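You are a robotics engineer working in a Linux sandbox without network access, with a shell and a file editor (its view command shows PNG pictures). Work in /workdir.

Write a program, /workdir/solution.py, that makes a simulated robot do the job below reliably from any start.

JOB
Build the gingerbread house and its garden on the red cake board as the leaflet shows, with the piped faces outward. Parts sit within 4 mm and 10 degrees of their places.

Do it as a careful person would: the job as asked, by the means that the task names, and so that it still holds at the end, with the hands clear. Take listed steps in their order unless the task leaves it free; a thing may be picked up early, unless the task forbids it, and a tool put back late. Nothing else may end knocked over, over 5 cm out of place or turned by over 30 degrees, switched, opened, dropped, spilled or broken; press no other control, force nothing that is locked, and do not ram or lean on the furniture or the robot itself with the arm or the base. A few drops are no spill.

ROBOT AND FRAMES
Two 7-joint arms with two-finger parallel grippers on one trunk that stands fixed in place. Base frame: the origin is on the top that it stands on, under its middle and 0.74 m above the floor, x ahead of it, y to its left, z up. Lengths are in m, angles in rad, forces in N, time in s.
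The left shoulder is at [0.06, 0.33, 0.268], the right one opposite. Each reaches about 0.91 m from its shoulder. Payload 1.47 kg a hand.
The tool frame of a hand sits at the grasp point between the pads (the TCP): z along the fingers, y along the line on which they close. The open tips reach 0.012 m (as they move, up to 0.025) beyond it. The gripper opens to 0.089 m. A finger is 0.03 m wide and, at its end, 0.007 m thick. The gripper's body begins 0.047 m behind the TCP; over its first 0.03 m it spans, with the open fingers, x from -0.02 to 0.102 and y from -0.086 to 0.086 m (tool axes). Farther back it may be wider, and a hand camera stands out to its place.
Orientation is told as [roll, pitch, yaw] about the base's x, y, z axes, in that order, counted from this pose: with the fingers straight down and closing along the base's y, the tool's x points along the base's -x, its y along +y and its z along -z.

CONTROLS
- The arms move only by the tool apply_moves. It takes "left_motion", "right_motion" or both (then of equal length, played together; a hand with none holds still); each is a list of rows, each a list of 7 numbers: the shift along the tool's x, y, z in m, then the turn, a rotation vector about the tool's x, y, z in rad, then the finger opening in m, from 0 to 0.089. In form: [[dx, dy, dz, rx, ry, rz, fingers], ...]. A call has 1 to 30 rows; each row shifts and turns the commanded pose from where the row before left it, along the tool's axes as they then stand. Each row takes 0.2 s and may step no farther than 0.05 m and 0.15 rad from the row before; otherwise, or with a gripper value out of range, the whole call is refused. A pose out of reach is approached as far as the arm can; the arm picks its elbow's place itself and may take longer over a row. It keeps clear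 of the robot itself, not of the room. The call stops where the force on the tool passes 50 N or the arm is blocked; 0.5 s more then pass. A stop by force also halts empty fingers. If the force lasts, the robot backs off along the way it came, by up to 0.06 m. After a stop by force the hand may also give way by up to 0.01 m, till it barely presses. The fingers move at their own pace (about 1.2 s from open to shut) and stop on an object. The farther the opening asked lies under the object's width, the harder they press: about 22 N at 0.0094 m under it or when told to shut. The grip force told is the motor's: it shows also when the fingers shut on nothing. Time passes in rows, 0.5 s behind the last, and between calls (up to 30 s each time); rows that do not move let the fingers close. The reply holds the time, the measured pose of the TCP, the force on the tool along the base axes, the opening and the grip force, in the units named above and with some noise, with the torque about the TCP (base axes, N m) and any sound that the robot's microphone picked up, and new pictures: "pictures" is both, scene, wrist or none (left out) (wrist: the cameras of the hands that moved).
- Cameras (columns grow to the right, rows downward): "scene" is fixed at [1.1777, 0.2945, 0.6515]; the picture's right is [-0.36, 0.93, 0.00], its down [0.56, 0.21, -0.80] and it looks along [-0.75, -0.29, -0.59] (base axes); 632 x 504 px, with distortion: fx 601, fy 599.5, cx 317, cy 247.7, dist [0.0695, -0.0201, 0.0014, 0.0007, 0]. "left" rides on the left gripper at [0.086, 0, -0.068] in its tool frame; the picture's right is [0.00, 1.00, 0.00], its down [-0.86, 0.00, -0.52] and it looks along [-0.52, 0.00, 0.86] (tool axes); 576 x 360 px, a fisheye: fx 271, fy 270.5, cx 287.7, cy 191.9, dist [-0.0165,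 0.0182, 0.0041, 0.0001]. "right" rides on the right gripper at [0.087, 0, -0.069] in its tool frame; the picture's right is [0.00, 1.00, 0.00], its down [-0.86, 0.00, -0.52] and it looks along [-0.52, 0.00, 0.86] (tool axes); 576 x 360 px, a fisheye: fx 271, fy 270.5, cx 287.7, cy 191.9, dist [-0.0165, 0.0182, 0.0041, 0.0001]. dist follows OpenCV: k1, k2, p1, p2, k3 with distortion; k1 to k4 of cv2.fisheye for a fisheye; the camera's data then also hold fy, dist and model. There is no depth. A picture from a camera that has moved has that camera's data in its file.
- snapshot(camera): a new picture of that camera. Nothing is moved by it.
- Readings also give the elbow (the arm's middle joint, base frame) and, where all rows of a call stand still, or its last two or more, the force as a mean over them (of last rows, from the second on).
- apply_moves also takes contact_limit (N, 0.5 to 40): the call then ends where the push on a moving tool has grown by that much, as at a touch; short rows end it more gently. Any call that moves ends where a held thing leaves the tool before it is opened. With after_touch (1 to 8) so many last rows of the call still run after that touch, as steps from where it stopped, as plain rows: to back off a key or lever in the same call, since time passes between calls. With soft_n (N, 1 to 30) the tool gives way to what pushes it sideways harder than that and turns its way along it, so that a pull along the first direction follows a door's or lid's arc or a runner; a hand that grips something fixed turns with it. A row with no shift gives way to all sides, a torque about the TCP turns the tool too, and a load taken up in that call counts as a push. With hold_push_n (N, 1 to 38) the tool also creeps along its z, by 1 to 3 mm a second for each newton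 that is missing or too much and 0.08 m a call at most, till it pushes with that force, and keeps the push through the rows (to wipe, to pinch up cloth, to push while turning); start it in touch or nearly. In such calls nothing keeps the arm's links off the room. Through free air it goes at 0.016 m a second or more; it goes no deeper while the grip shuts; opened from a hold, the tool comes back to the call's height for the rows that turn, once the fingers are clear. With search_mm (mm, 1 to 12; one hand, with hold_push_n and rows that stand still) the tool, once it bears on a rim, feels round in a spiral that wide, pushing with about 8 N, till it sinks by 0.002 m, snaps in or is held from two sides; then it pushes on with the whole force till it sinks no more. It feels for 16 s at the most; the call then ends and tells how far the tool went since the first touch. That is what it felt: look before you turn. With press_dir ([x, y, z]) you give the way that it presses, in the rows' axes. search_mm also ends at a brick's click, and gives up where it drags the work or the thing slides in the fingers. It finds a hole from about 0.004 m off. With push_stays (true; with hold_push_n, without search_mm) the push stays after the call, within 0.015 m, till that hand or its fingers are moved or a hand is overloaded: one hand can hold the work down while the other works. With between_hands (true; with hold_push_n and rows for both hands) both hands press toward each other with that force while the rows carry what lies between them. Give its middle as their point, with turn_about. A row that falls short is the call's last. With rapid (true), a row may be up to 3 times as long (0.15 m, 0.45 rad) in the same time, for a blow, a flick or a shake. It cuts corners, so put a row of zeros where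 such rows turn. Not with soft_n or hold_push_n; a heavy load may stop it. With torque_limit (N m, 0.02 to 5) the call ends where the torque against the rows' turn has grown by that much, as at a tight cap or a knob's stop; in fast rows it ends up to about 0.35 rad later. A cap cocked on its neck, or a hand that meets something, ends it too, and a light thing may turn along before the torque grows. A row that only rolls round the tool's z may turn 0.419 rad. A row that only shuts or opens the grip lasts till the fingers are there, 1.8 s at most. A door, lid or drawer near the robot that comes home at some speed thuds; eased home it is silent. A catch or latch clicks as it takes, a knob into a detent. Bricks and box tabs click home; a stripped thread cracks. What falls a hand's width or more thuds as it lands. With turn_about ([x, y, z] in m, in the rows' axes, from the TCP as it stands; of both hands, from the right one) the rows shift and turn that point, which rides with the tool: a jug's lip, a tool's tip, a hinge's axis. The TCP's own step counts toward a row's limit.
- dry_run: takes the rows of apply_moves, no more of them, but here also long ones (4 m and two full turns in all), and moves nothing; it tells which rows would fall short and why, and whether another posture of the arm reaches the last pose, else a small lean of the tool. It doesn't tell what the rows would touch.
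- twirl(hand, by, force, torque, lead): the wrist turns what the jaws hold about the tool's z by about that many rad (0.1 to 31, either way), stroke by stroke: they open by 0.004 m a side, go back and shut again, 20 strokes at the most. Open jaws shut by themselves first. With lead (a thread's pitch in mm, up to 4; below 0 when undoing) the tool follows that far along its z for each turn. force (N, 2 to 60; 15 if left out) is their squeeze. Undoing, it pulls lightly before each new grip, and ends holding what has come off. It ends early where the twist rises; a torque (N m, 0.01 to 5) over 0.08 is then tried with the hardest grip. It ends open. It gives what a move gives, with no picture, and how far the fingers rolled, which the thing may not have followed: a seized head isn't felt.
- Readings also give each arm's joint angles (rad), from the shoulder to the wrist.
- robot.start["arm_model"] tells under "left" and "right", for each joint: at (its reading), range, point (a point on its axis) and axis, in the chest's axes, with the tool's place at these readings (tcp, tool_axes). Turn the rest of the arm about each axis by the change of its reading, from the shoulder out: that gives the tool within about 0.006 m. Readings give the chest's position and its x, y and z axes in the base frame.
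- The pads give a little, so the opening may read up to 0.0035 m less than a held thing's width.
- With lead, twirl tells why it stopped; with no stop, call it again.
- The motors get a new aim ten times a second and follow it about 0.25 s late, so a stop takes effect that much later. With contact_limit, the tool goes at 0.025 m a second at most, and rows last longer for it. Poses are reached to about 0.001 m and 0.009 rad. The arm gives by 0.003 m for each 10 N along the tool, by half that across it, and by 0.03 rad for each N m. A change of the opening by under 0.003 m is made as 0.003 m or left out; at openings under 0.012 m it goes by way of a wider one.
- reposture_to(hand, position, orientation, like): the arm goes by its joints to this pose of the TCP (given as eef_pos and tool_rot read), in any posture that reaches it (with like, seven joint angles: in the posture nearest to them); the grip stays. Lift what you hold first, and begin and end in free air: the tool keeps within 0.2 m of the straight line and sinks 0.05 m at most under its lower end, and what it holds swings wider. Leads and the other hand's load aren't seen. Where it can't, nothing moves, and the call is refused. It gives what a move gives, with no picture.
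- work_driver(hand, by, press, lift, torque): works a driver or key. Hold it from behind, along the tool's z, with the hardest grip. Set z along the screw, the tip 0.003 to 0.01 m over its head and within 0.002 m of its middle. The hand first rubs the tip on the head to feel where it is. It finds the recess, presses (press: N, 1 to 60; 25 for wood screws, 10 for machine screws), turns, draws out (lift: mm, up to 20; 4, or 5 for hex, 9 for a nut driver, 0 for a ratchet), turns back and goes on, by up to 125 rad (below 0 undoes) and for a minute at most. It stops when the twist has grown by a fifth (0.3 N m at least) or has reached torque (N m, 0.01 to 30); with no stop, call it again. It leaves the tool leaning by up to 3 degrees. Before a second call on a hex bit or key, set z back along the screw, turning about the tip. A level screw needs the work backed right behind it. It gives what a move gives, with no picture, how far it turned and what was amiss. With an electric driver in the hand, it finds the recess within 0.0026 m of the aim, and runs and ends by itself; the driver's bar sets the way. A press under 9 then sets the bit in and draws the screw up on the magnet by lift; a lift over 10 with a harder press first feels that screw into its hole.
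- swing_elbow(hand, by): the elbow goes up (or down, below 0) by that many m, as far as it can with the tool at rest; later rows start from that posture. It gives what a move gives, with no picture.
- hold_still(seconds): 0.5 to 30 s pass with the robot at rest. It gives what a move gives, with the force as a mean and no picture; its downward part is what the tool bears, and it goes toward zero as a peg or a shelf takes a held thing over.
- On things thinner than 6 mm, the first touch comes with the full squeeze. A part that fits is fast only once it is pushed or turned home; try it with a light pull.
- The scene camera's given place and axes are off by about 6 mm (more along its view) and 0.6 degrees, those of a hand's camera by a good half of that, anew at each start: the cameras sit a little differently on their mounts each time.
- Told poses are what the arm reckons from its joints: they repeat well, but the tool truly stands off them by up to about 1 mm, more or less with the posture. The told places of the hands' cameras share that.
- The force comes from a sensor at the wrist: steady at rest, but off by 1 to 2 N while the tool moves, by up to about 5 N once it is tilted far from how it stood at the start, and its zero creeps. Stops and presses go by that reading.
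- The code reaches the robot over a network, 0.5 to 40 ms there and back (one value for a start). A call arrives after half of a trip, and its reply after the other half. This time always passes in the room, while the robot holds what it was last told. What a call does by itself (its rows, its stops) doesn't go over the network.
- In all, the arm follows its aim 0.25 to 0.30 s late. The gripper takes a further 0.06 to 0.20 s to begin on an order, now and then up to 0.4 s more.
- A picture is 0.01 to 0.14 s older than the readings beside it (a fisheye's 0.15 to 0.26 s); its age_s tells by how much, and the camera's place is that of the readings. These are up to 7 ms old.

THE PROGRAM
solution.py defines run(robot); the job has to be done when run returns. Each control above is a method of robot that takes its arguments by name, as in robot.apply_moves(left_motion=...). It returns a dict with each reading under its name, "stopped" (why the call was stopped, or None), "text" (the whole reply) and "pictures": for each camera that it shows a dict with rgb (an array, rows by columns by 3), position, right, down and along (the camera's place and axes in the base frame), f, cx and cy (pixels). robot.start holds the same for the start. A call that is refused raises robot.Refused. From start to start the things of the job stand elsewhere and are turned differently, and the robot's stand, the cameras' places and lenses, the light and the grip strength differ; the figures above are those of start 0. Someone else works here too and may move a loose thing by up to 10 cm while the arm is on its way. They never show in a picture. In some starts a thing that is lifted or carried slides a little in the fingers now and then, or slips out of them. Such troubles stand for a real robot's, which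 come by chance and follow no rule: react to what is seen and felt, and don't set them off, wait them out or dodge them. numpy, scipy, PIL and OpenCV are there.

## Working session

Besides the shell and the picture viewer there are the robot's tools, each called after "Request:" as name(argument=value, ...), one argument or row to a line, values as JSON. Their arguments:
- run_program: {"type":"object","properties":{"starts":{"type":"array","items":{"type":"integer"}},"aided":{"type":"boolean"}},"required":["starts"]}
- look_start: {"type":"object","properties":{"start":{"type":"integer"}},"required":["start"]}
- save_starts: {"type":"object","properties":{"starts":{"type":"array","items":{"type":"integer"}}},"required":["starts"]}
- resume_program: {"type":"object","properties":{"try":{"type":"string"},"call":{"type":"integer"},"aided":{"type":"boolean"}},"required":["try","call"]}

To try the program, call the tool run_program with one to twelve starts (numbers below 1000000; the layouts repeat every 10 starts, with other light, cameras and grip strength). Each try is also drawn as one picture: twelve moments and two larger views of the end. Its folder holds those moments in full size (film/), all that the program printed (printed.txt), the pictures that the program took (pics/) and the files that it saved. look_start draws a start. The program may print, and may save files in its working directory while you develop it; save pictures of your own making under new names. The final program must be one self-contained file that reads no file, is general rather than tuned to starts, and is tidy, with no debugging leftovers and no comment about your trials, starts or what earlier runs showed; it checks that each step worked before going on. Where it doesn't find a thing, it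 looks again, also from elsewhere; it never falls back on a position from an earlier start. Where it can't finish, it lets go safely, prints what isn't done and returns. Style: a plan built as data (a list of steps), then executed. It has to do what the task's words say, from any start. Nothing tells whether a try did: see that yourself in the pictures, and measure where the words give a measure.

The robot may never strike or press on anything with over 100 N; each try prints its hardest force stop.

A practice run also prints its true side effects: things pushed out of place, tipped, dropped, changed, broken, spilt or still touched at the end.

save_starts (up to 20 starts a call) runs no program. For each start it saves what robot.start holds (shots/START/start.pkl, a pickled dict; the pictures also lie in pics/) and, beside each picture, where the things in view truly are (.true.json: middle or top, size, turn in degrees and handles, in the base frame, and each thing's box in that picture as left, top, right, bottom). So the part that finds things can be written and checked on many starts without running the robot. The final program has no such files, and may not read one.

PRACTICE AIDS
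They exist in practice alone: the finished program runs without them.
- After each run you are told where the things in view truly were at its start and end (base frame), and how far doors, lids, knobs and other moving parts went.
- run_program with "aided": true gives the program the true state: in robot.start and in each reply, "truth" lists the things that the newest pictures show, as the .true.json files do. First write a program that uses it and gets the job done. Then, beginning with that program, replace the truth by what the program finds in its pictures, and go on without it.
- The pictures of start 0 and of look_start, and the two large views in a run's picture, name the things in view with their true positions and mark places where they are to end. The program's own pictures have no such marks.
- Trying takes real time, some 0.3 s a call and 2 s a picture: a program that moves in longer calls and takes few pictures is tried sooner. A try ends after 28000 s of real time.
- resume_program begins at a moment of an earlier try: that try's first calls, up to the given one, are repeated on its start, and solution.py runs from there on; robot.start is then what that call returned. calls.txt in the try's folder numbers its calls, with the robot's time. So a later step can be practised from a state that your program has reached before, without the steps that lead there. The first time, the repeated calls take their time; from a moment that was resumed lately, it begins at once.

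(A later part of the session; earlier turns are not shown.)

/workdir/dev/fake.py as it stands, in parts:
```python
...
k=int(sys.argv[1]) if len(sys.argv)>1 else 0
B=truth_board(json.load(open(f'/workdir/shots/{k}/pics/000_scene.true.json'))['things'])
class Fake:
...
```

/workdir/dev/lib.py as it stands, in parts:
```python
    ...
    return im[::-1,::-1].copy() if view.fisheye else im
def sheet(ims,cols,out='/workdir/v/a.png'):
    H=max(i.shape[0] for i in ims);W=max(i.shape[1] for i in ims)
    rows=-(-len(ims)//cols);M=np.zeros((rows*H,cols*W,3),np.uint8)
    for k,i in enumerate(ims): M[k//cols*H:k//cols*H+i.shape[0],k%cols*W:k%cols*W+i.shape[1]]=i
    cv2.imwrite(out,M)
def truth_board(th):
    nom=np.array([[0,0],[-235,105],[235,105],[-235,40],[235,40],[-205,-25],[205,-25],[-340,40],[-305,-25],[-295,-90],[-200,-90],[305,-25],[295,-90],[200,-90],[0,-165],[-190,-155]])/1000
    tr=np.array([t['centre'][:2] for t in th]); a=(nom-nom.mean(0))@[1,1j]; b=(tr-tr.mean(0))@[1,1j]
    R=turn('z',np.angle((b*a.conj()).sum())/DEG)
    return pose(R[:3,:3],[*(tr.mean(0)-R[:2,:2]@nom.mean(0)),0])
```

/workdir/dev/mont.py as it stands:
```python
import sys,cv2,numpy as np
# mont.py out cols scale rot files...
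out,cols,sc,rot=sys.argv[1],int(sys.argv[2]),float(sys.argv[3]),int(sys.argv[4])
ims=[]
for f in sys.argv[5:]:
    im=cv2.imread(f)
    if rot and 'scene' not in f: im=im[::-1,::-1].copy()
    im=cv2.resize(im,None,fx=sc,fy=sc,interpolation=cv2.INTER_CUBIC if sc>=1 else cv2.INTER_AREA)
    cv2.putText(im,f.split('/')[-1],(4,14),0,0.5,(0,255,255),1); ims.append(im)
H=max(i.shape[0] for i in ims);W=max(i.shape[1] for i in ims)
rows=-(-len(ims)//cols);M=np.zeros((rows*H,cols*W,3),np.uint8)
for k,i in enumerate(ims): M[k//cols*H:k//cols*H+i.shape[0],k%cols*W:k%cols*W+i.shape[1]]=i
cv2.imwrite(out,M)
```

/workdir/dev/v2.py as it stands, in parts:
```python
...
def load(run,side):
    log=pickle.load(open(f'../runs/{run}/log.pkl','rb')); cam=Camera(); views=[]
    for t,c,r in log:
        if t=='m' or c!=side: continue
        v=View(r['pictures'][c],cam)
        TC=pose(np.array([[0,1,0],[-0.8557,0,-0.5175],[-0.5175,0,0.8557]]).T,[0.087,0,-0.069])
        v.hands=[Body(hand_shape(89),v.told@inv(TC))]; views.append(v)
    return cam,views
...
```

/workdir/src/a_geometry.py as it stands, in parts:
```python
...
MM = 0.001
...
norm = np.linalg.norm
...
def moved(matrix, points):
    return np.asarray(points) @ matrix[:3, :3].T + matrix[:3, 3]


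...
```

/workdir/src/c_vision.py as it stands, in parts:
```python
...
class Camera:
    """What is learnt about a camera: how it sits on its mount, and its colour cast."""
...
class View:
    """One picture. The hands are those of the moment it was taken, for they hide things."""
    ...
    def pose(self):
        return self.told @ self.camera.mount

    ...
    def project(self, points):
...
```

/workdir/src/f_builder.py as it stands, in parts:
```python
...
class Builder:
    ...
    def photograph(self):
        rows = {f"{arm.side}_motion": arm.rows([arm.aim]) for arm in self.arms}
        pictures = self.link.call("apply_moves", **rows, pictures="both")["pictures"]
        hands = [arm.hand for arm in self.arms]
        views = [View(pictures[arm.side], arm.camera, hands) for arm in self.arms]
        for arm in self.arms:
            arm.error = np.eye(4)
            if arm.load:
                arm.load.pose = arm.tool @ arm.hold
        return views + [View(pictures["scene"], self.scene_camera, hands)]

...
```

Request:
run_program(
  starts=[0,1,2,3],
  aided=true,
)

```text
start 0: the program ran to its end; ended at 245 s after 111 calls; force stops 0; side effects: wg door is still touched; picture: runs/009_start0/film.png
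truly, at the start (base frame, m): red cake board middle [0.458, 0.094, 0.02], turned 45.0 degrees; gingerbread gable middle [0.217, 0.004, 0.058], turned 45.0 degrees; gingerbread gable middle [0.552, 0.334, 0.058], turned 45.0 degrees; gingerbread roof panel middle [0.262, -0.042, 0.043], turned 45.0 degrees; gingerbread roof panel middle [0.597, 0.288, 0.043], turned 45.0 degrees; gingerbread side panel middle [0.329, -0.067, 0.036], turned 45.0 degrees; gingerbread side panel middle [0.621, 0.22, 0.036], turned 45.0 degrees; chocolate door middle [0.187, -0.116, 0.033], turned 45.0 degrees; forked tree biscuit middle [0.258, -0.137, 0.043], turned 45.0 degrees; pointed tree biscuit middle [0.311, -0.177, 0.052], turned 45.0 degrees; gingerbread fence middle [0.378, -0.11, 0.026], turned 45.0 degrees; forked tree biscuit middle [0.693, 0.29, 0.043], turned 45.0 degrees; pointed tree biscuit middle [0.731, 0.237, 0.052], turned 45.0 degrees; gingerbread fence middle [0.663, 0.17, 0.026], turned 45.0 degrees; wafer roll middle [0.573, -0.023, 0.019], turned -45.0 degrees; yellow fruit drop middle [0.431, -0.149, 0.021], turned 45.0 degrees
truly, at the end (base frame, m): red cake board middle [0.458, 0.094, 0.02], turned 45.0 degrees; gingerbread gable middle [0.458, 0.094, 0.07], turned 45.0 degrees; gingerbread gable middle [0.398, 0.155, 0.07], turned -135.0 degrees; gingerbread roof panel middle [0.262, -0.042, 0.043], turned 45.0 degrees; gingerbread roof panel middle [0.597, 0.288, 0.043], turned 45.0 degrees; gingerbread side panel middle [0.397, 0.091, 0.048], turned -46.0 degrees; gingerbread side panel middle [0.462, 0.156, 0.048], turned 135.0 degrees; chocolate door middle [0.465, 0.088, 0.059], turned 46.0 degrees; forked tree biscuit middle [0.258, -0.137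, 0.043], turned 45.0 degrees; pointed tree biscuit middle [0.311, -0.177, 0.052], turned 45.0 degrees; gingerbread fence middle [0.378, -0.11, 0.026], turned 45.0 degrees; forked tree biscuit middle [0.693, 0.29, 0.043], turned 45.0 degrees; pointed tree biscuit middle [0.731, 0.237, 0.052], turned 45.0 degrees; gingerbread fence middle [0.663, 0.17, 0.026], turned 45.0 degrees; wafer roll middle [0.573, -0.023, 0.019], turned -45.0 degrees; yellow fruit drop middle [0.431, -0.149, 0.021], turned 45.0 degrees
HITCH 111 put the part does not go in
 last):
  File "solution.py", line 1040, in run
    try: _run(robot)
         ~~~~^^^^^^^
  File "solution.py", line 981, in run
    builder.carry_out(step)
    ~~~~~~~~~~~~~~~~~^^^^^^
  File "solution.py", line 1022, in g
    try: r = f(self, *a, **k)
             ~^^^^^^^^^^^^^^^
  File "solution.py", line 972, in carry_out
    self.put(step, move)
    ~~~~~~~~^^^^^^^^^^^^
  File "solution.py", line 1022, in g
    try: r = f(self, *a, **k)
             ~^^^^^^^^^^^^^^^
  File "solution.py", line 961, in put
    raise Hitch("the part does not go in")
<run_path>.Hitch: the part does not go in

real 313 cpu 13

start 1: the program ran to its end; ended at 324 s after 167 calls; force stops 0; side effects: none; picture: runs/009_start1/film.png
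truly, at the start (base frame, m): red cake board middle [0.417, 0.03, 0.02], turned 44.0 degrees; gingerbread gable middle [0.175, -0.056, 0.058], turned 44.0 degrees; gingerbread gable middle [0.515, 0.268, 0.058], turned 44.0 degrees; gingerbread roof panel middle [0.219, -0.103, 0.043], turned 44.0 degrees; gingerbread roof panel middle [0.56, 0.221, 0.043], turned 44.0 degrees; gingerbread side panel middle [0.286, -0.13, 0.036], turned 44.0 degrees; gingerbread side panel middle [0.583, 0.153, 0.036], turned 44.0 degrees; chocolate door middle [0.143, -0.176, 0.033], turned 44.0 degrees; forked tree biscuit middle [0.213, -0.199, 0.043], turned 44.0 degrees; pointed tree biscuit middle [0.266, -0.239, 0.052], turned 44.0 degrees; gingerbread fence middle [0.334, -0.173, 0.026], turned 44.0 degrees; forked tree biscuit middle [0.655, 0.222, 0.043], turned 44.0 degrees; pointed tree biscuit middle [0.693, 0.168, 0.052], turned 44.0 degrees; gingerbread fence middle [0.624, 0.103, 0.026], turned 44.0 degrees; wafer roll middle [0.531, -0.09, 0.019], turned -46.0 degrees; yellow fruit drop middle [0.386, -0.213, 0.021], turned 44.0 degrees
truly, at the end (base frame, m): red cake board middle [0.417, 0.03, 0.02], turned 44.0 degrees; gingerbread gable middle [0.417, 0.03, 0.07], turned 43.0 degrees; gingerbread gable middle [0.359, 0.091, 0.07], turned -136.0 degrees; gingerbread roof panel middle [0.367, 0.036, 0.099], turned -46.0 degrees; gingerbread roof panel middle [0.411, 0.083, 0.098], turned 134.0 degrees; gingerbread side panel middle [0.423, 0.091, 0.048], turned 134.0 degrees; chocolate door middle [0.423, 0.024, 0.045], turned 44.0 degrees; forked tree biscuit middle [0.213, -0.199, 0.043], turned 44.0 degrees; pointed tree biscuit middle [0.266, -0.239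, 0.052], turned 44.0 degrees; gingerbread fence middle [0.334, -0.173, 0.026], turned 44.0 degrees; forked tree biscuit middle [0.655, 0.222, 0.043], turned 44.0 degrees; pointed tree biscuit middle [0.693, 0.168, 0.052], turned 44.0 degrees; gingerbread fence middle [0.624, 0.103, 0.026], turned 44.0 degrees; wafer roll middle [0.388, 0.061, 0.126], turned 43.0 degrees; yellow fruit drop middle [0.386, -0.213, 0.021], turned 44.0 degrees; purple fruit drop middle [0.662, 0.049, 0.021], turned 44.0 degrees
HITCH 167 choose no hand can bring the part to its place
tion.py", line 1040, in run
    try: _run(robot)
         ~~~~^^^^^^^
  File "solution.py", line 981, in run
    builder.carry_out(step)
    ~~~~~~~~~~~~~~~~~^^^^^^
  File "solution.py", line 1022, in g
    try: r = f(self, *a, **k)
             ~^^^^^^^^^^^^^^^
  File "solution.py", line 970, in carry_out
    move = self.choose(part, step)
  File "solution.py", line 1022, in g
    try: r = f(self, *a, **k)
             ~^^^^^^^^^^^^^^^
  File "solution.py", line 922, in choose
    raise Hitch("no hand can bring the part to its place")
<run_path>.Hitch: no hand can bring the part to its place

real 417 cpu 19

start 2: the program ran to its end; ended at 309 s after 163 calls; force stops 0; side effects: none; picture: runs/009_start2/film.png
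truly, at the start (base frame, m): red cake board middle [0.414, 0.028, 0.02], turned 47.0 degrees; gingerbread gable middle [0.177, -0.073, 0.058], turned 47.0 degrees; gingerbread gable middle [0.498, 0.271, 0.058], turned 47.0 degrees; gingerbread roof panel middle [0.225, -0.117, 0.043], turned 47.0 degrees; gingerbread roof panel middle [0.545, 0.227, 0.043], turned 47.0 degrees; gingerbread side panel middle [0.293, -0.139, 0.036], turned 47.0 degrees; gingerbread side panel middle [0.572, 0.161, 0.036], turned 47.0 degrees; chocolate door middle [0.154, -0.194, 0.033], turned 47.0 degrees; forked tree biscuit middle [0.225, -0.213, 0.043], turned 47.0 degrees; pointed tree biscuit middle [0.279, -0.25, 0.052], turned 47.0 degrees; gingerbread fence middle [0.344, -0.18, 0.026], turned 47.0 degrees; forked tree biscuit middle [0.64, 0.234, 0.043], turned 47.0 degrees; pointed tree biscuit middle [0.681, 0.182, 0.052], turned 47.0 degrees; gingerbread fence middle [0.617, 0.113, 0.026], turned 47.0 degrees; wafer roll middle [0.535, -0.085, 0.019], turned -43.0 degrees; yellow fruit drop middle [0.398, -0.217, 0.021], turned 47.0 degrees
truly, at the end (base frame, m): red cake board middle [0.414, 0.028, 0.02], turned 47.0 degrees; gingerbread gable middle [0.415, 0.027, 0.07], turned 47.0 degrees; gingerbread gable middle [0.351, 0.086, 0.07], turned -133.0 degrees; gingerbread roof panel middle [0.365, 0.029, 0.098], turned -43.0 degrees; gingerbread roof panel middle [0.405, 0.08, 0.099], turned 137.0 degrees; gingerbread side panel middle [0.415, 0.089, 0.048], turned 137.0 degrees; chocolate door middle [0.42, 0.022, 0.045], turned 47.0 degrees; forked tree biscuit middle [0.225, -0.213, 0.043], turned 47.0 degrees; pointed tree biscuit middle [0.279, -0.25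, 0.052], turned 47.0 degrees; gingerbread fence middle [0.344, -0.18, 0.026], turned 47.0 degrees; forked tree biscuit middle [0.64, 0.234, 0.043], turned 47.0 degrees; pointed tree biscuit middle [0.681, 0.182, 0.052], turned 47.0 degrees; gingerbread fence middle [0.617, 0.113, 0.026], turned 47.0 degrees; wafer roll middle [0.381, 0.058, 0.126], turned 48.0 degrees; yellow fruit drop middle [0.398, -0.217, 0.021], turned 47.0 degrees; purple fruit drop middle [0.657, 0.061, 0.021], turned 47.0 degrees
HITCH 163 choose no hand can bring the part to its place
tion.py", line 1040, in run
    try: _run(robot)
         ~~~~^^^^^^^
  File "solution.py", line 981, in run
    builder.carry_out(step)
    ~~~~~~~~~~~~~~~~~^^^^^^
  File "solution.py", line 1022, in g
    try: r = f(self, *a, **k)
             ~^^^^^^^^^^^^^^^
  File "solution.py", line 970, in carry_out
    move = self.choose(part, step)
  File "solution.py", line 1022, in g
    try: r = f(self, *a, **k)
             ~^^^^^^^^^^^^^^^
  File "solution.py", line 922, in choose
    raise Hitch("no hand can bring the part to its place")
<run_path>.Hitch: no hand can bring the part to its place

real 393 cpu 18

start 3: the program ran to its end; ended at 182 s after 77 calls; force stops 0; side effects: wg side0 is still touched; picture: runs/009_start3/film.png
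truly, at the start (base frame, m): red cake board middle [0.42, 0.032, 0.02], turned 44.0 degrees; gingerbread gable middle [0.179, -0.057, 0.058], turned 44.0 degrees; gingerbread gable middle [0.515, 0.271, 0.058], turned 44.0 degrees; gingerbread roof panel middle [0.224, -0.103, 0.043], turned 44.0 degrees; gingerbread roof panel middle [0.561, 0.225, 0.043], turned 44.0 degrees; gingerbread side panel middle [0.291, -0.129, 0.036], turned 44.0 degrees; gingerbread side panel middle [0.584, 0.157, 0.036], turned 44.0 degrees; chocolate door middle [0.149, -0.177, 0.033], turned 44.0 degrees; forked tree biscuit middle [0.219, -0.199, 0.043], turned 44.0 degrees; pointed tree biscuit middle [0.272, -0.238, 0.052], turned 44.0 degrees; gingerbread fence middle [0.34, -0.172, 0.026], turned 44.0 degrees; forked tree biscuit middle [0.656, 0.227, 0.043], turned 44.0 degrees; pointed tree biscuit middle [0.694, 0.173, 0.052], turned 44.0 degrees; gingerbread fence middle [0.626, 0.107, 0.026], turned 44.0 degrees; wafer roll middle [0.535, -0.086, 0.019], turned -46.0 degrees; yellow fruit drop middle [0.392, -0.212, 0.021], turned 44.0 degrees
truly, at the end (base frame, m): red cake board middle [0.42, 0.032, 0.02], turned 44.0 degrees; gingerbread gable middle [0.433, 0.019, 0.066], turned 44.0 degrees; gingerbread gable middle [0.361, 0.093, 0.07], turned -136.0 degrees; gingerbread roof panel middle [0.224, -0.103, 0.043], turned 44.0 degrees; gingerbread roof panel middle [0.561, 0.225, 0.043], turned 44.0 degrees; gingerbread side panel middle [0.36, 0.029, 0.061], turned -47.0 degrees; gingerbread side panel middle [0.584, 0.157, 0.036], turned 44.0 degrees; chocolate door middle [0.149, -0.177, 0.033], turned 44.0 degrees; forked tree biscuit middle [0.219,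 -0.199, 0.043], turned 44.0 degrees; pointed tree biscuit middle [0.272, -0.238, 0.052], turned 44.0 degrees; gingerbread fence middle [0.34, -0.172, 0.026], turned 44.0 degrees; forked tree biscuit middle [0.656, 0.227, 0.043], turned 44.0 degrees; pointed tree biscuit middle [0.694, 0.173, 0.052], turned 44.0 degrees; gingerbread fence middle [0.626, 0.107, 0.026], turned 44.0 degrees; wafer roll middle [0.535, -0.086, 0.019], turned -46.0 degrees; yellow fruit drop middle [0.392, -0.212, 0.021], turned 44.0 degrees
HITCH 77 put the part does not go in
 last):
  File "solution.py", line 1040, in run
    try: _run(robot)
         ~~~~^^^^^^^
  File "solution.py", line 981, in run
    builder.carry_out(step)
    ~~~~~~~~~~~~~~~~~^^^^^^
  File "solution.py", line 1022, in g
    try: r = f(self, *a, **k)
             ~^^^^^^^^^^^^^^^
  File "solution.py", line 972, in carry_out
    self.put(step, move)
    ~~~~~~~~^^^^^^^^^^^^
  File "solution.py", line 1022, in g
    try: r = f(self, *a, **k)
             ~^^^^^^^^^^^^^^^
  File "solution.py", line 961, in put
    raise Hitch("the part does not go in")
<run_path>.Hitch: the part does not go in

real 227 cpu 11
```

```bash
cd /workdir && sed -n '/SURVEY/,/HITCH/p' runs/009_start3/log.txt | sed 's/ q \[[^]]*\]//; s/  */ /g' | grep -v "w 80.0" | cut -c1-250; echo; sed -n '/STEP door/,/HITCH/p' runs/009_start0/log.txt | sed 's/ q \[[^]]*\]//; s/  */ /g' | cut -c1-220; grep -B3 HITCH runs/009_start1/log.txt | sed 's/  */ /g'| cut -c1-250
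```

```text
[ 25 66.1] SURVEY [420. 32.1 -0. 0. -0. 43.9] [array([ 4. , -5.4, 0.2, -0.1, 0. , 0.2]), array([-0.5, -0.3, -4.2, 0.2, 0.2, 0.4]), array([-5.2, -1.3, -0.6, -0.5, 0.9, 0.1])]
[ 25 66.1] STEP front gable
[ 26 66.1] move right [ 0. 0. 90.7 180. 0. 0. ] [0. 0. 0. 0. 0. 0.]
[ 27 76.1] apply r 18 [-233.8 105.2 144.2] F [-0.4 -0.1 0.4] w 22.7 0.1 
[ 28 76.8] fit 0.3 s [ 1. -0.6 -0.3] [-0.7 1. -0.4] [ 0.4 0.1 -0. ] [ 0.3 -0.2 0. 0.1 -0.1 -0.3] | white:0.85/620,0.52/62,0.89/854 gable:0.00/0,0.98/170,0.79/156
[ 29 79.7] apply r 10 c3 [-234. 103.2 100.9] F [-0.3 0.1 0.3] w 22.7 0.1 
[ 30 81.5] apply r 3 [-234. 103.3 100.6] F [-0.5 -0.1 0. ] w 5.6 26.4 {'left_mean force': [-0.07, -0.1, 0.07], 'right_mean force': [-0.18, -0.22, 0.14]}
[ 31 82.6] apply r 3 [-233.7 103.1 115. ] F [ 0. -0.1 -0.9] w 5.6 26.6 
[ 32 86.8] apply r 17 [ 1.3 -1.8 186.4] F [-0.7 -0.3 -0.6] w 5.6 26.6 
[ 33 89.7] apply r 12 c3 [ 1. -1.8 128. ] F [-0.3 0.4 -0. ] w 5.6 26.5 
[ 34 90.5] fit 0.4 s [ 1. -0.9 -0.5] [-0.1 -0.5 0.1] [ 0.3 0.1 -0.1] [-0.1 0.1 -0.4 0.7 -0.4 0.4] | white:0.86/604,0.77/728,0.96/699 gable:0.90/61,0.49/101,0.71/131
[ 35 92.6] apply r 6 c3 [ 1.8 0.3 113. ] F [-0.6 0.3 0.3] w 5.6 26.9 
[ 36 94.2] apply r 3 [ 1.8 0.2 112.9] F [-0.2 0.1 0.4] w 12.8 0.1 {'left_mean force': [-0.11, -0.19, 0.12], 'right_mean force': [-0.27, -0.22, 0.3]}
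[ 37 96.3] apply r 8 [ 2.5 -0.4 155.7] F [-0.1 -0.1 -0.2] w 12.8 0.0 
[ 38 97.1] fit 0.2 s [ 1.1 -0.8 -0.3] [-0.4 -0.4 0.2] [ 0.4 0.1 -0.1] [ 0.4 -0.2 -1.1 0. -0.6 -0.7] | white:0.81/598,0.77/742,0.94/736 gable:0.67/36,0.64/168,0.81/151
[ 38 97.1] PLACED front gable [ 0.9 -0.2 -1.1 0. -0.6 -0.7]
[ 38 97.1] STEP back gable
[ 39 97.1] dry left hand would fall short: row 8, 9 (row 8: the arm would meet the other arm; short by 0.025 m and 0.332 rad; no clear posture reaches the last pose from here; it does with the tool turned by [-0.192, -0.175, 0.0] rad about the base a
[ 40 97.1] dry left hand would fall short: row 13, 14 (row 13: the arm would meet the other arm; short by 0.024 m and 0.314 rad; no clear posture reaches the last pose from here; it does with the tool turned by [0.0, -0.262, 0.0] rad about the base a
[ 41 97.1] dry left hand would fall short: row 8, 9 (row 8: the arm would meet the other arm; short by 0.057 m and 0.75 rad; no clear posture reaches the last pose from here; it does with the tool turned by [-0.175, -0.175, -0.07] rad about the base 
[ 42 97.1] move left [ -6.4 0. 92.4 178.5 0. 23.5] [0. 0. 0. 0. 0. 0.]
[ 43 98.3] apply r 1 [ 2.5 -0.4 155.8] F [-0.2 0.1 0.3] w 12.8 0.1 
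[ 44 103.4] apply r 18 [-199.9 -215. 149.9] F [-0.4 0.2 0.4] w 79.5 0.0 
[ 45 104.8] apply l 4 [217.1 106.1 141.1] F [-0.4 0.1 0.2] w 23.2 0.1 
[ 46 105.6] fit 0.3 s [1.5 0.7 0.4] [-2.8 -0.4 0.5] [0.3 0.2 0. ] [ 0.4 0.5 -0.1 0.5 -0. 0.1] | white:0.72/112,0.89/492,0.93/764 gable:0.93/170,0.00/0,0.86/149
[ 47 108.2] apply l 9 c3 [227.3 105.8 101.7] F [-0.3 0.3 -0.1] w 23.2 0.1 
[ 48 110.0] apply l 3 [227.2 105.8 101.6] F [-0.2 0.1 0.1] w 6.1 26.5 {'left_mean force': [-0.26, -0.11, 0.16], 'right_mean force': [-0.19, -0.12, 0.4]}
[ 49 111.1] apply l 3 [226.7 105.8 115.9] F [-0.2 0.1 -0.3] w 6.1 26.7 
[ 50 117.0] apply l 26 [ 4.8 85.6 151.6] F [-0.1 0.4 -0.6] w 6.1 27.1 
[ 51 118.5] apply l 5 c3 [ 5.1 85.5 129. ] F [-0.1 -0. -0.3] w 6.1 26.8 
[ 52 119.3] fit 0.3 s [ 0.3 0.5 -0.1] [-2.9 -0.4 0.4] [0.4 0.2 0. ] [ 0.3 -0.3 -1. 0.8 0.9 -0.3] | white:0.49/540,0.93/467,0.93/728 gable:0.72/113,0.25/4,0.78/90
[ 53 121.4] apply l 6 c3 [ 7.6 84. 115. ] F [ 0.6 0.4 -0.5] w 6.1 27.3 
[ 54 122.8] apply l 3 [ 7.6 83.9 115.1] F [-0.1 -0. 0.3] w 12.8 0.0 {'left_mean force': [-0.1, 0.09, 0.06], 'right_mean force': [-0.26, -0.07, 0.32]}
[ 55 124.7] apply l 7 [ 18.1 83.2 153.6] F [-0.1 0.2 -0. ] w 12.8 0.0 
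[ 56 125.5] fit 0.2 s [0.3 0.6 0.5] [-2.9 -0.4 0.4] [ 0.3 0.2 -0. ] [-0.4 -0.2 -1.3 0.1 0.9 -0.1] | white:0.50/584,0.94/466,0.93/727 gable:0.93/151,1.00/3,0.93/94
[ 56 125.5] PLACED back gable [-1.2 -0.1 -1.3 0.1 0.9 -0.1]
[ 56 125.5] STEP left side panel
[ 57 125.5] dry right hand would fall short: row 10 (row 10: the arm would meet the other arm; short by 0.023 m and 0.0 rad; no clear posture reaches the last pose from here; it does with the tool turned by [0.175, -0.192, 0.0] rad about the base axe
[ 58 125.5] move left [ 0. 0. 52.7 180. 0. 0. ] [0. 0. 0. 0. 0. 0.]
[ 59 131.7] apply l 26 [-206.1 -25.1 159.8] F [-0.5 0.2 0.4] w 22.7 0.1 
[ 60 134.6] apply l 12 c3 [-205.6 -24.9 100.2] F [-0.1 0.1 0.2] w 22.7 0.0 
[ 61 135.4] fit 0.2 s [-0.8 1.2 0.2] [-2.8 -0.4 0.4] [0.4 0.2 0. ] [-1. 0.2 -0.1 0.1 0. -0.2] | white:0.84/82,0.93/467,0.93/727 side :0.86/88,0.90/39,0.68/88
[ 62 138.0] apply l 9 c3 [-206.3 -26. 62.7] F [-0.3 -0. 0.2] w 22.7 0.1 
[ 63 139.7] apply l 3 [-206.3 -26. 62.5] F [-0.3 -0. 0.1] w 5.6 27.2 {'left_mean force': [-0.14, -0.13, 0.08], 'right_mean force': [-0.35, -0.06, 0.22]}
[ 64 140.9] apply l 3 [-206.5 -25.6 76.4] F [-0.1 0.2 -0.3] w 5.6 26.5 
[ 65 144.7] apply l 15 [-46.4 40.6 171.9] F [-0.3 0.3 -0.2] w 5.6 27.5 
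[ 66 146.4] apply l 6 c3 [-46.7 40.4 144.7] F [-0. 0.1 -0.2] w 5.6 27.1 
[ 67 147.2] fit 0.2 s [0.2 0.5 0.3] [-2.9 -0.4 0.4] [ 0.4 0.2 -0. ] [-1.6 -0.7 -1.3 0.3 1. -0.3] | white:0.87/457,0.93/467,0.93/721 side :0.59/69,0.00/0,0.88/52
[ 68 154.3] apply l 30 c3 [-47.3 40.8 82.3] F [-0.2 0.9 -0.1] w 5.6 26.6 stopped in row 30 (left hand): the force on the tool changed by as much as was asked; the commanded pose now lies on the row's line, as far along as the tool got {'stopped in ro
[ 69 155.2] apply l 2 [-47.6 40.7 90.8] F [-0.1 0.1 -0.2] w 5.6 26.7 
[ 70 156.0] fit 0.4 s [0.2 0.3 0.4] [-2.9 -0.4 0.4] [ 0.4 0.2 -0. ] [ 0.8 0.1 1.9 0.7 -0.9 0.2] | white:0.71/323,0.94/452,0.93/703 side :0.63/35,0.95/22,0.88/24
[ 71 163.0] apply l 30 c4 [-44.7 42.2 108.5] F [-0.3 0.1 -0.1] w 5.6 27.3 
[ 72 167.4] apply l 19 c4 [-44.7 41.8 79.6] F [-0.7 1.3 -0.3] w 5.6 26.9 stopped in row 19 (left hand): the force on the tool changed by as much as was asked; the commanded pose now lies on the row's line, as far along as the tool got {'stopped in ro
[ 73 168.3] apply l 2 [-44.4 41.2 88.5] F [-0.4 0.1 -0.3] w 5.6 27.3 
[ 74 169.1] fit 0.3 s [0.1 0.3 0.4] [-2.9 -0.4 0.4] [ 0.4 0.2 -0. ] [-0.3 0.1 -0. 0.1 2.2 0.3] | white:0.71/296,0.94/452,0.92/704 side :0.46/26,0.91/23,0.91/22
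[ 75 176.0] apply l 30 c6 [-45.3 42.2 112.1] F [-0.2 0.1 -0.3] w 5.6 27.2 
[ 76 180.8] apply l 21 c6 [-44.8 42.6 79.6] F [-0.2 0.8 0.3] w 5.6 27.0 stopped in row 21 (left hand): the force on the tool changed by as much as was asked; the commanded pose now lies on the row's line, as far along as the tool got {'stopped in row
[ 77 181.8] apply l 2 [-44.6 41.5 87.6] F [-0.1 -0. -0.1] w 5.6 26.5 
[ 77 181.8] HITCH in put the part does not go in

[ 93 207.9] STEP door
[ 94 207.9] move left [ 0. -15.9 37.4 -123.1 123.1 8.6] [0. 0. 0. 0. 0. 0.]
[ 95 211.4] apply l 13 [-339.7 18.4 115.3] F [ 0.6 -0.6 -0.6] w 46.0 0.1 
[ 96 213.0] apply l 5 c3 [-340. 18.6 91.8] F [ 0.4 -0.2 0.1] w 46.0 0.0 
[ 97 213.8] fit 0.2 s [ 0. -1.1 -0.4] [-0.3 -0.3 -0.4] [0.2 0.1 0.1] [-0.9 0.8 -0.1 0.5 -0. -1.6] | white:0.90/68,0.93/494,0.94/637 door:0.88/65,0.68/44,0.88/40
[ 98 216.8] apply l 11 c3 [-340.5 25.6 47.6] F [ 0.4 -0.1 -0.5] w 46.0 0.0 
[ 99 218.6] apply l 3 [-340.4 25.6 47.8] F [ 0.3 -0.3 -0.3] w 29.7 19.4 {'left_mean force': [0.36, 0.16, -0.34], 'right_mean force': [0.08, -0.51, 0.04]}
[100 219.8] apply l 3 [-340.2 25.8 62. ] F [-0.1 -0. -0.6] w 29.7 19.4 
[101 225.4] apply l 24 [ 1.7 -32.2 170.9] F [ 0.1 -0.6 -0.7] w 29.7 19.1 
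[102 230.0] apply l 20 c3 [ 1.6 -32.8 76.1] F [ 0.4 -0.2 -0.5] w 29.7 19.2 
[103 230.7] fit 0.2 s [0.2 0.2 0.2] [-0.3 -0.5 -0.2] [ 0.3 0.2 -0. ] [-0.2 -0.2 -0.5 -0.3 -0.3 0.2] | white:0.92/507,0.93/483,0.94/577 door:0.48/60,0.38/13,1.00/8
[104 233.4] apply l 9 c3 [ 0.6 -24.2 66.7] F [ 0.4 0.1 -0.2] w 29.7 19.4 stopped in row 9 (left hand): the force on the tool changed by as much as was asked; the commanded pose now lies on the row's line, as far along as
[105 234.3] apply l 2 [ 0.4 -24.3 75.5] F [-0. -0. -0.8] w 29.7 18.8 
[106 235.1] fit 0.3 s [0.2 0.1 0.3] [-0.3 -0.5 -0.2] [ 0.3 0.2 -0. ] [ 0.2 0.1 0.3 -0. 0.3 0.1] | white:0.89/516,0.93/491,0.94/576 door:0.62/55,0.88/16,1.00/6
[107 238.4] apply l 12 c4 [ -0.7 -23.5 64.6] F [ 0.1 0. -0.8] w 29.7 18.9 stopped in row 12 (left hand): the force on the tool changed by as much as was asked; the commanded pose now lies on the row's line, as far along 
[108 239.4] apply l 2 [ 0.2 -24.1 73.5] F [ 0.4 -0.1 -0.8] w 29.7 19.1 
[109 240.2] fit 0.4 s [0.1 0.1 0.3] [-0.4 -0.4 -0.1] [0.3 0.4 0. ] [-0.1 0. 0. -0.1 0.4 0.1] | white:0.89/513,0.92/485,0.94/573 door:0.67/57,0.76/17,0.83/6
[110 243.7] apply l 12 c6 [ 0.1 -24.5 65.7] F [ 0.6 0.7 -0.3] w 29.7 19.3 stopped in row 12 (left hand): the force on the tool changed by as much as was asked; the commanded pose now lies on the row's line, as far along 
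[111 244.7] apply l 2 [ -0.2 -24.7 73.6] F [ 0.3 0. -0.9] w 29.7 19.5 
[111 244.7] HITCH in put the part does not go in
[165 323.8] dry left hand would fall short: row 2, 3, 4, 5, 6, 7 (row 2: the arm would meet the other arm; short by 0.109 m and 0.052 rad; another posture of the arm reaches the last pose)
[166 323.8] dry left hand would fall short: row 3, 4, 5, 6, 7, 8 (row 3: the arm would meet the other arm; short by 0.164 m and 0.925 rad; no clear posture reaches the last pose from here; it does with the tool turned by [0.367, -0.384, 0.0] rad abou
[167 323.8] dry left hand would fall short: row 2, 3, 4, 5, 6, 7, 8 (row 2: the arm would meet the other arm; short by 0.008 m and 0.052 rad; another posture of the arm reaches the last pose)
[167 323.8] HITCH in choose no hand can bring the part to its place
```

```bash
cd /workdir && ls runs/009_start3/pics | grep png | tail -12 | tr '\n' ' '; cat > dev/crop.py <<'EOF'
import sys,cv2,json,numpy as np
from lib import *
# crop.py run "u,v,z" half_mm cols pics...   (crops round a board-frame point)
run=sys.argv[1]; k=int(run.split('start')[1])%10
B=truth_board(json.load(open(f'/workdir/shots/{k}/pics/000_scene.true.json'))['things'])
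P=moved(B,np.array(eval(sys.argv[2]))*MM); ims=[]
for n in sys.argv[5:]:
    f=f'/workdir/runs/{run}/pics/{n}'; p=json.load(open(f+'.json')); p['rgb']=cv2.imread(f+'.png'); v=View(p,Camera())
    c=v.project(P); h=float(sys.argv[3])*MM*p['f']/norm(P-v.pose[:3,3]); s=220/h*(-1 if v.fisheye else 1)
    im=cv2.warpAffine(p['rgb'],np.array([[s,0,220-s*c[0]],[0,s,220-s*c[1]]]),(440,440),flags=cv2.INTER_CUBIC)
    cv2.putText(im,n,(4,14),0,0.5,(0,255,255),1); ims.append(im)
sheet(ims,int(sys.argv[4]),os.environ.get('O','/workdir/v/a.png'))
EOF
cd dev; python crop.py 009_start3 "(-46,42,50)" 90 4 067_left 067_scene 070_left 070_scene;  O=/workdir/v/b.png python crop.py 009_start0 "(0,-8,45)" 55 4 103_left 106_left 106_right 106_scene; python mont.py ../v/a.png 1 1 0 ../v/a.png ../v/b.png
```

```text
078_left.png 078_right.png 078_scene.png 085_left.png 085_right.png 085_scene.png 089_left.png 089_right.png 089_scene.png 094_left.png 094_right.png 094_scene.png Traceback (most recent call last):
  File "/workdir/dev/crop.py", line 8, in <module>
    f=f'/workdir/runs/{run}/pics/{n}'; p=json.load(open(f+'.json')); p['rgb']=cv2.imread(f+'.png'); v=View(p,Camera())
                                                   ~~~~^^^^^^^^^^^
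FileNotFoundError: [Errno 2] No such file or directory: '/workdir/runs/009_start3/pics/067_left.json'
Traceback (most recent call last):
  File "/workdir/dev/crop.py", line 8, in <module>
    f=f'/workdir/runs/{run}/pics/{n}'; p=json.load(open(f+'.json')); p['rgb']=cv2.imread(f+'.png'); v=View(p,Camera())
                                                   ~~~~^^^^^^^^^^^
FileNotFoundError: [Errno 2] No such file or directory: '/workdir/runs/009_start0/pics/103_left.json'
```

View /workdir/v/a.png

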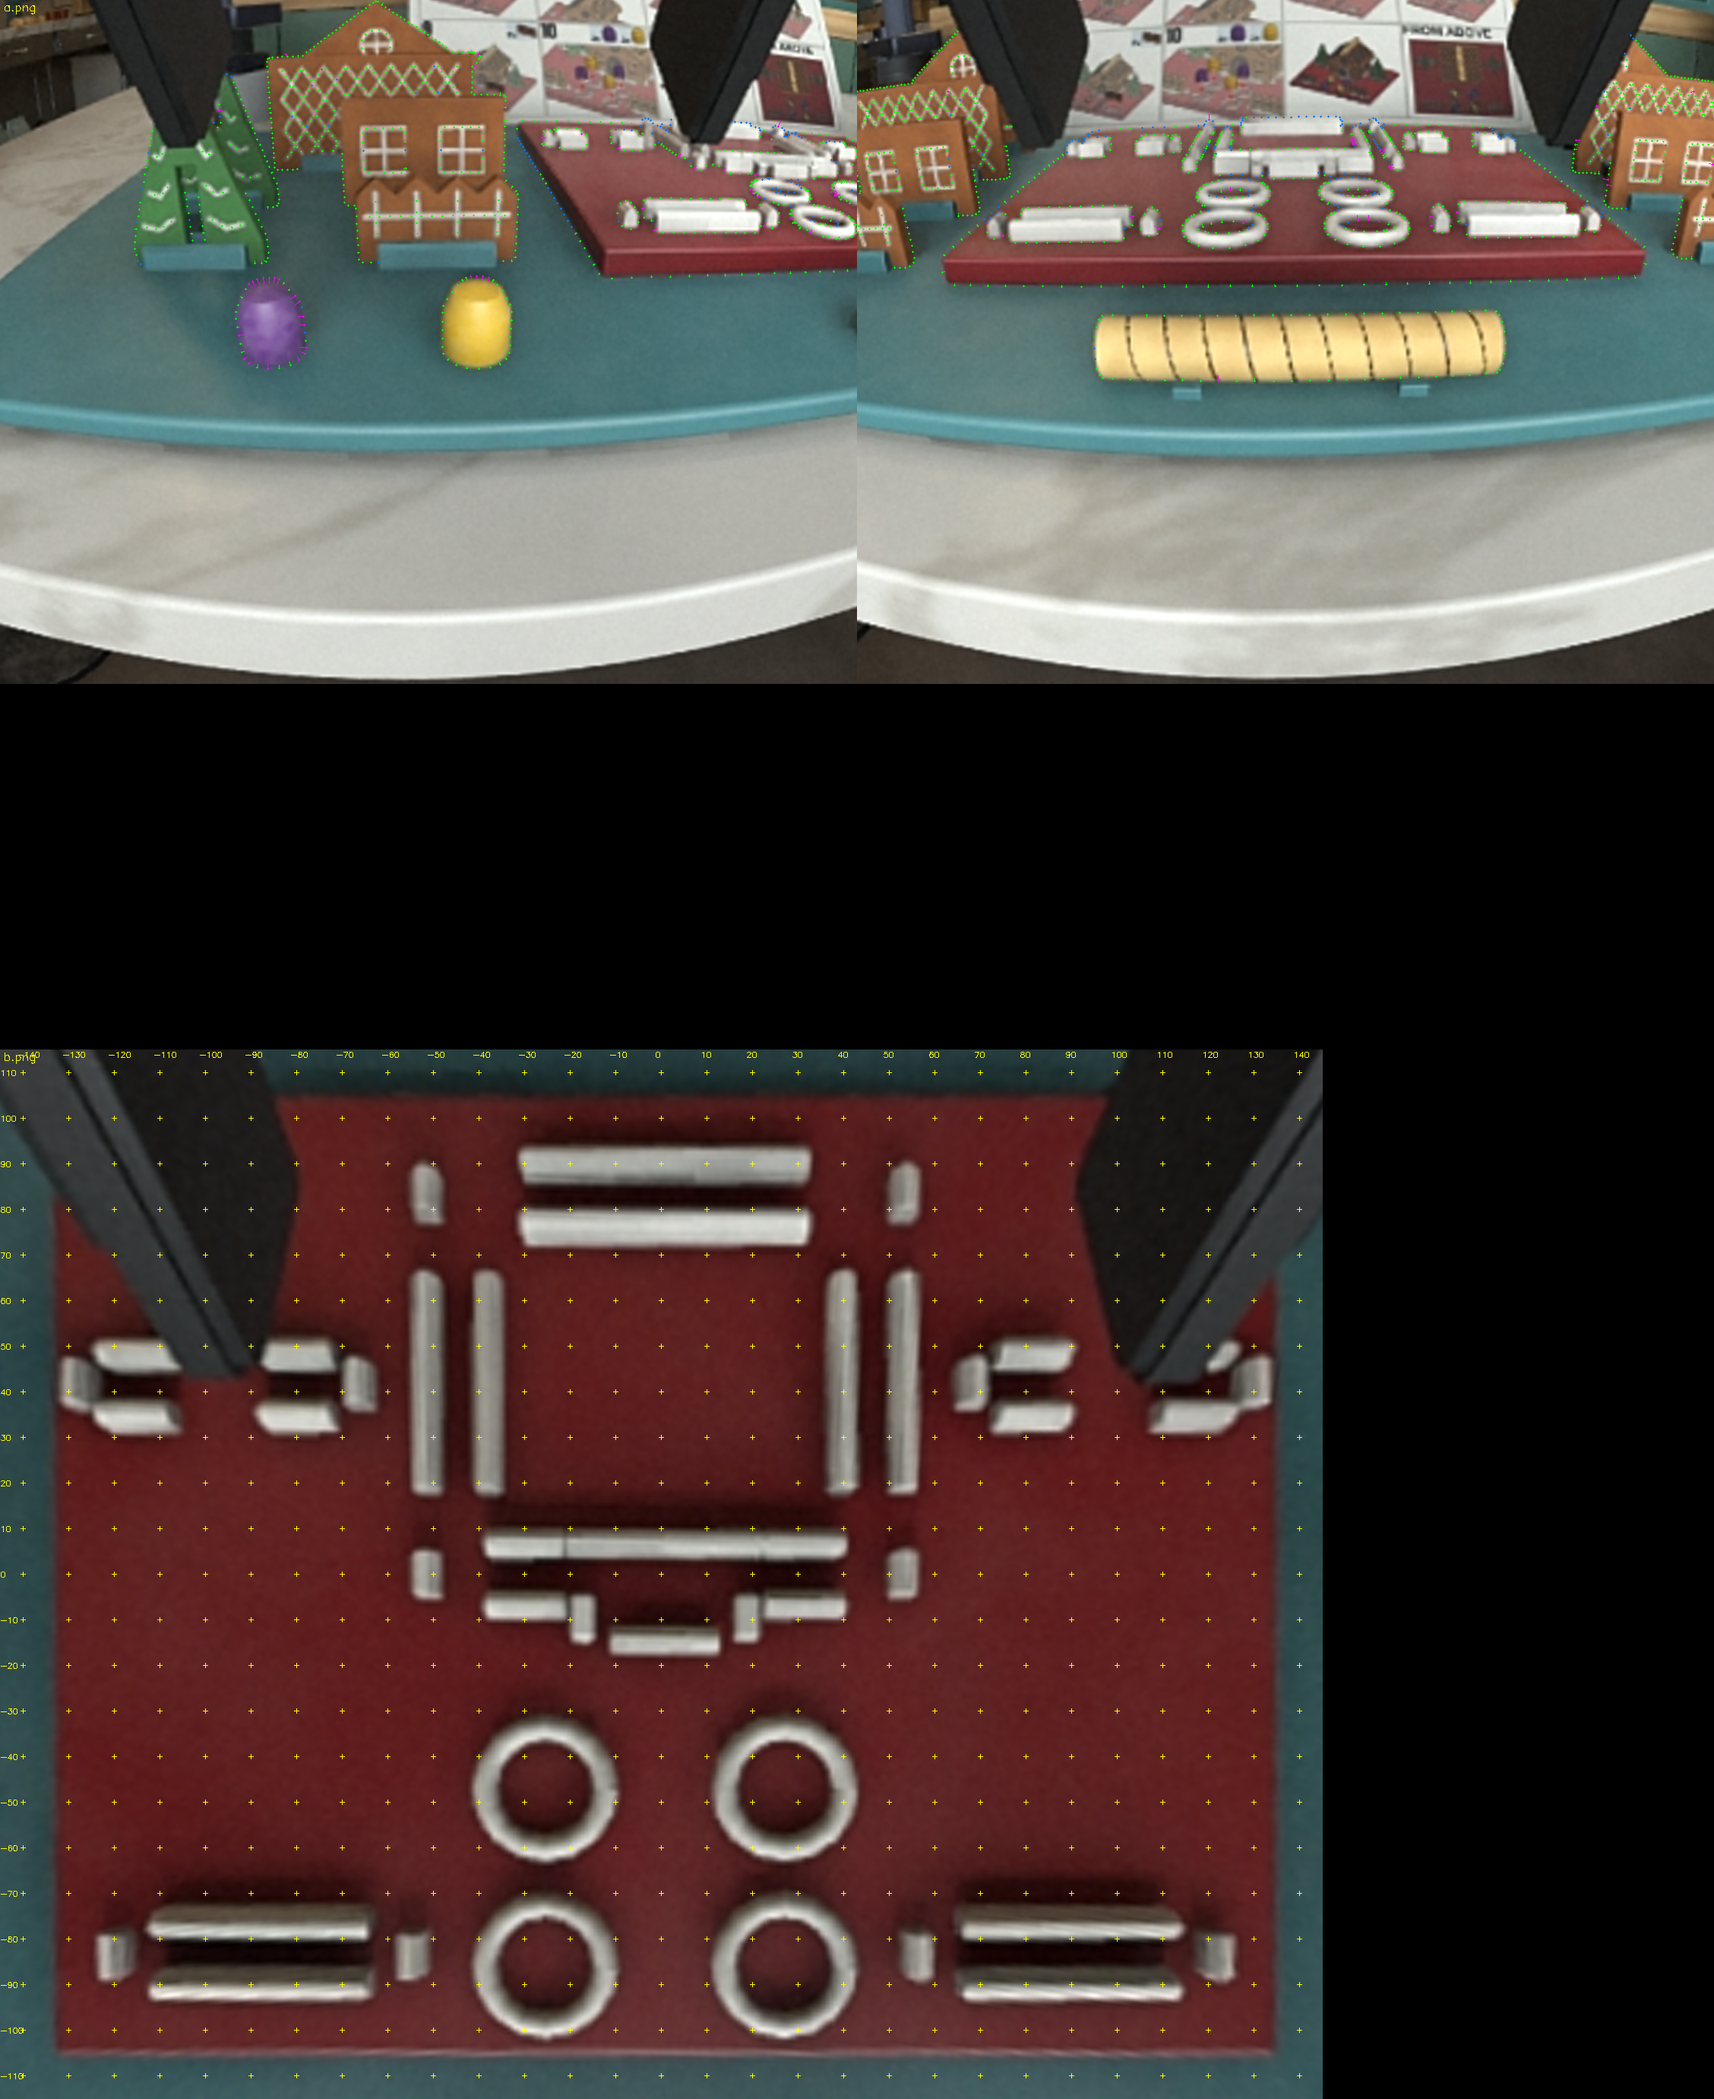

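```bash
cd /workdir && rm v/a.png v/b.png; cat > dev/crop.py <<'EOF'
from lib import *
# crop.py cols  run:u,v,z:half_mm:67l,67s ...   (crops round a board-frame point)
ims=[]; N=int(os.environ.get('N',400)); out='/workdir/v/a.png'
if os.path.exists(out): os.remove(out)
for arg in sys.argv[2:]:
  run,pt,half,names=arg.split(':'); k=int(run.split('start')[1])%10
  B=truth_board(json.load(open(f'/workdir/shots/{k}/pics/000_scene.true.json'))['things'])
  P=moved(B,np.array(eval(pt))*MM); log=pickle.load(open(f'/workdir/runs/{run}/log.pkl','rb'))[1]
  for n in names.split(','):
    p=log[int(n[:-1])-1][2]['pictures'][{'l':'left','r':'right','s':'scene'}[n[-1]]]; v=View(p,Camera())
    c=v.project(P); h=float(half)*MM*p['f']/norm(P-v.pose[:3,3]); s=N/2/h*(-1 if v.fisheye else 1)
    im=cv2.warpAffine(p['rgb'][...,::-1].copy(),np.array([[s,0,N/2-s*c[0]],[0,s,N/2-s*c[1]]]),(N,N),flags=cv2.INTER_CUBIC)
    cv2.putText(im,run+' '+n,(4,14),0,0.5,(0,255,255),1); ims.append(im)
sheet(ims,int(sys.argv[1]),out)
EOF
cd dev; python crop.py 4 009_start3:-46,42,50:90:67l,67s,70l,70s 009_start0:0,-8,45:55:103l,106l,106r,106s
```

```text
(no output)
```

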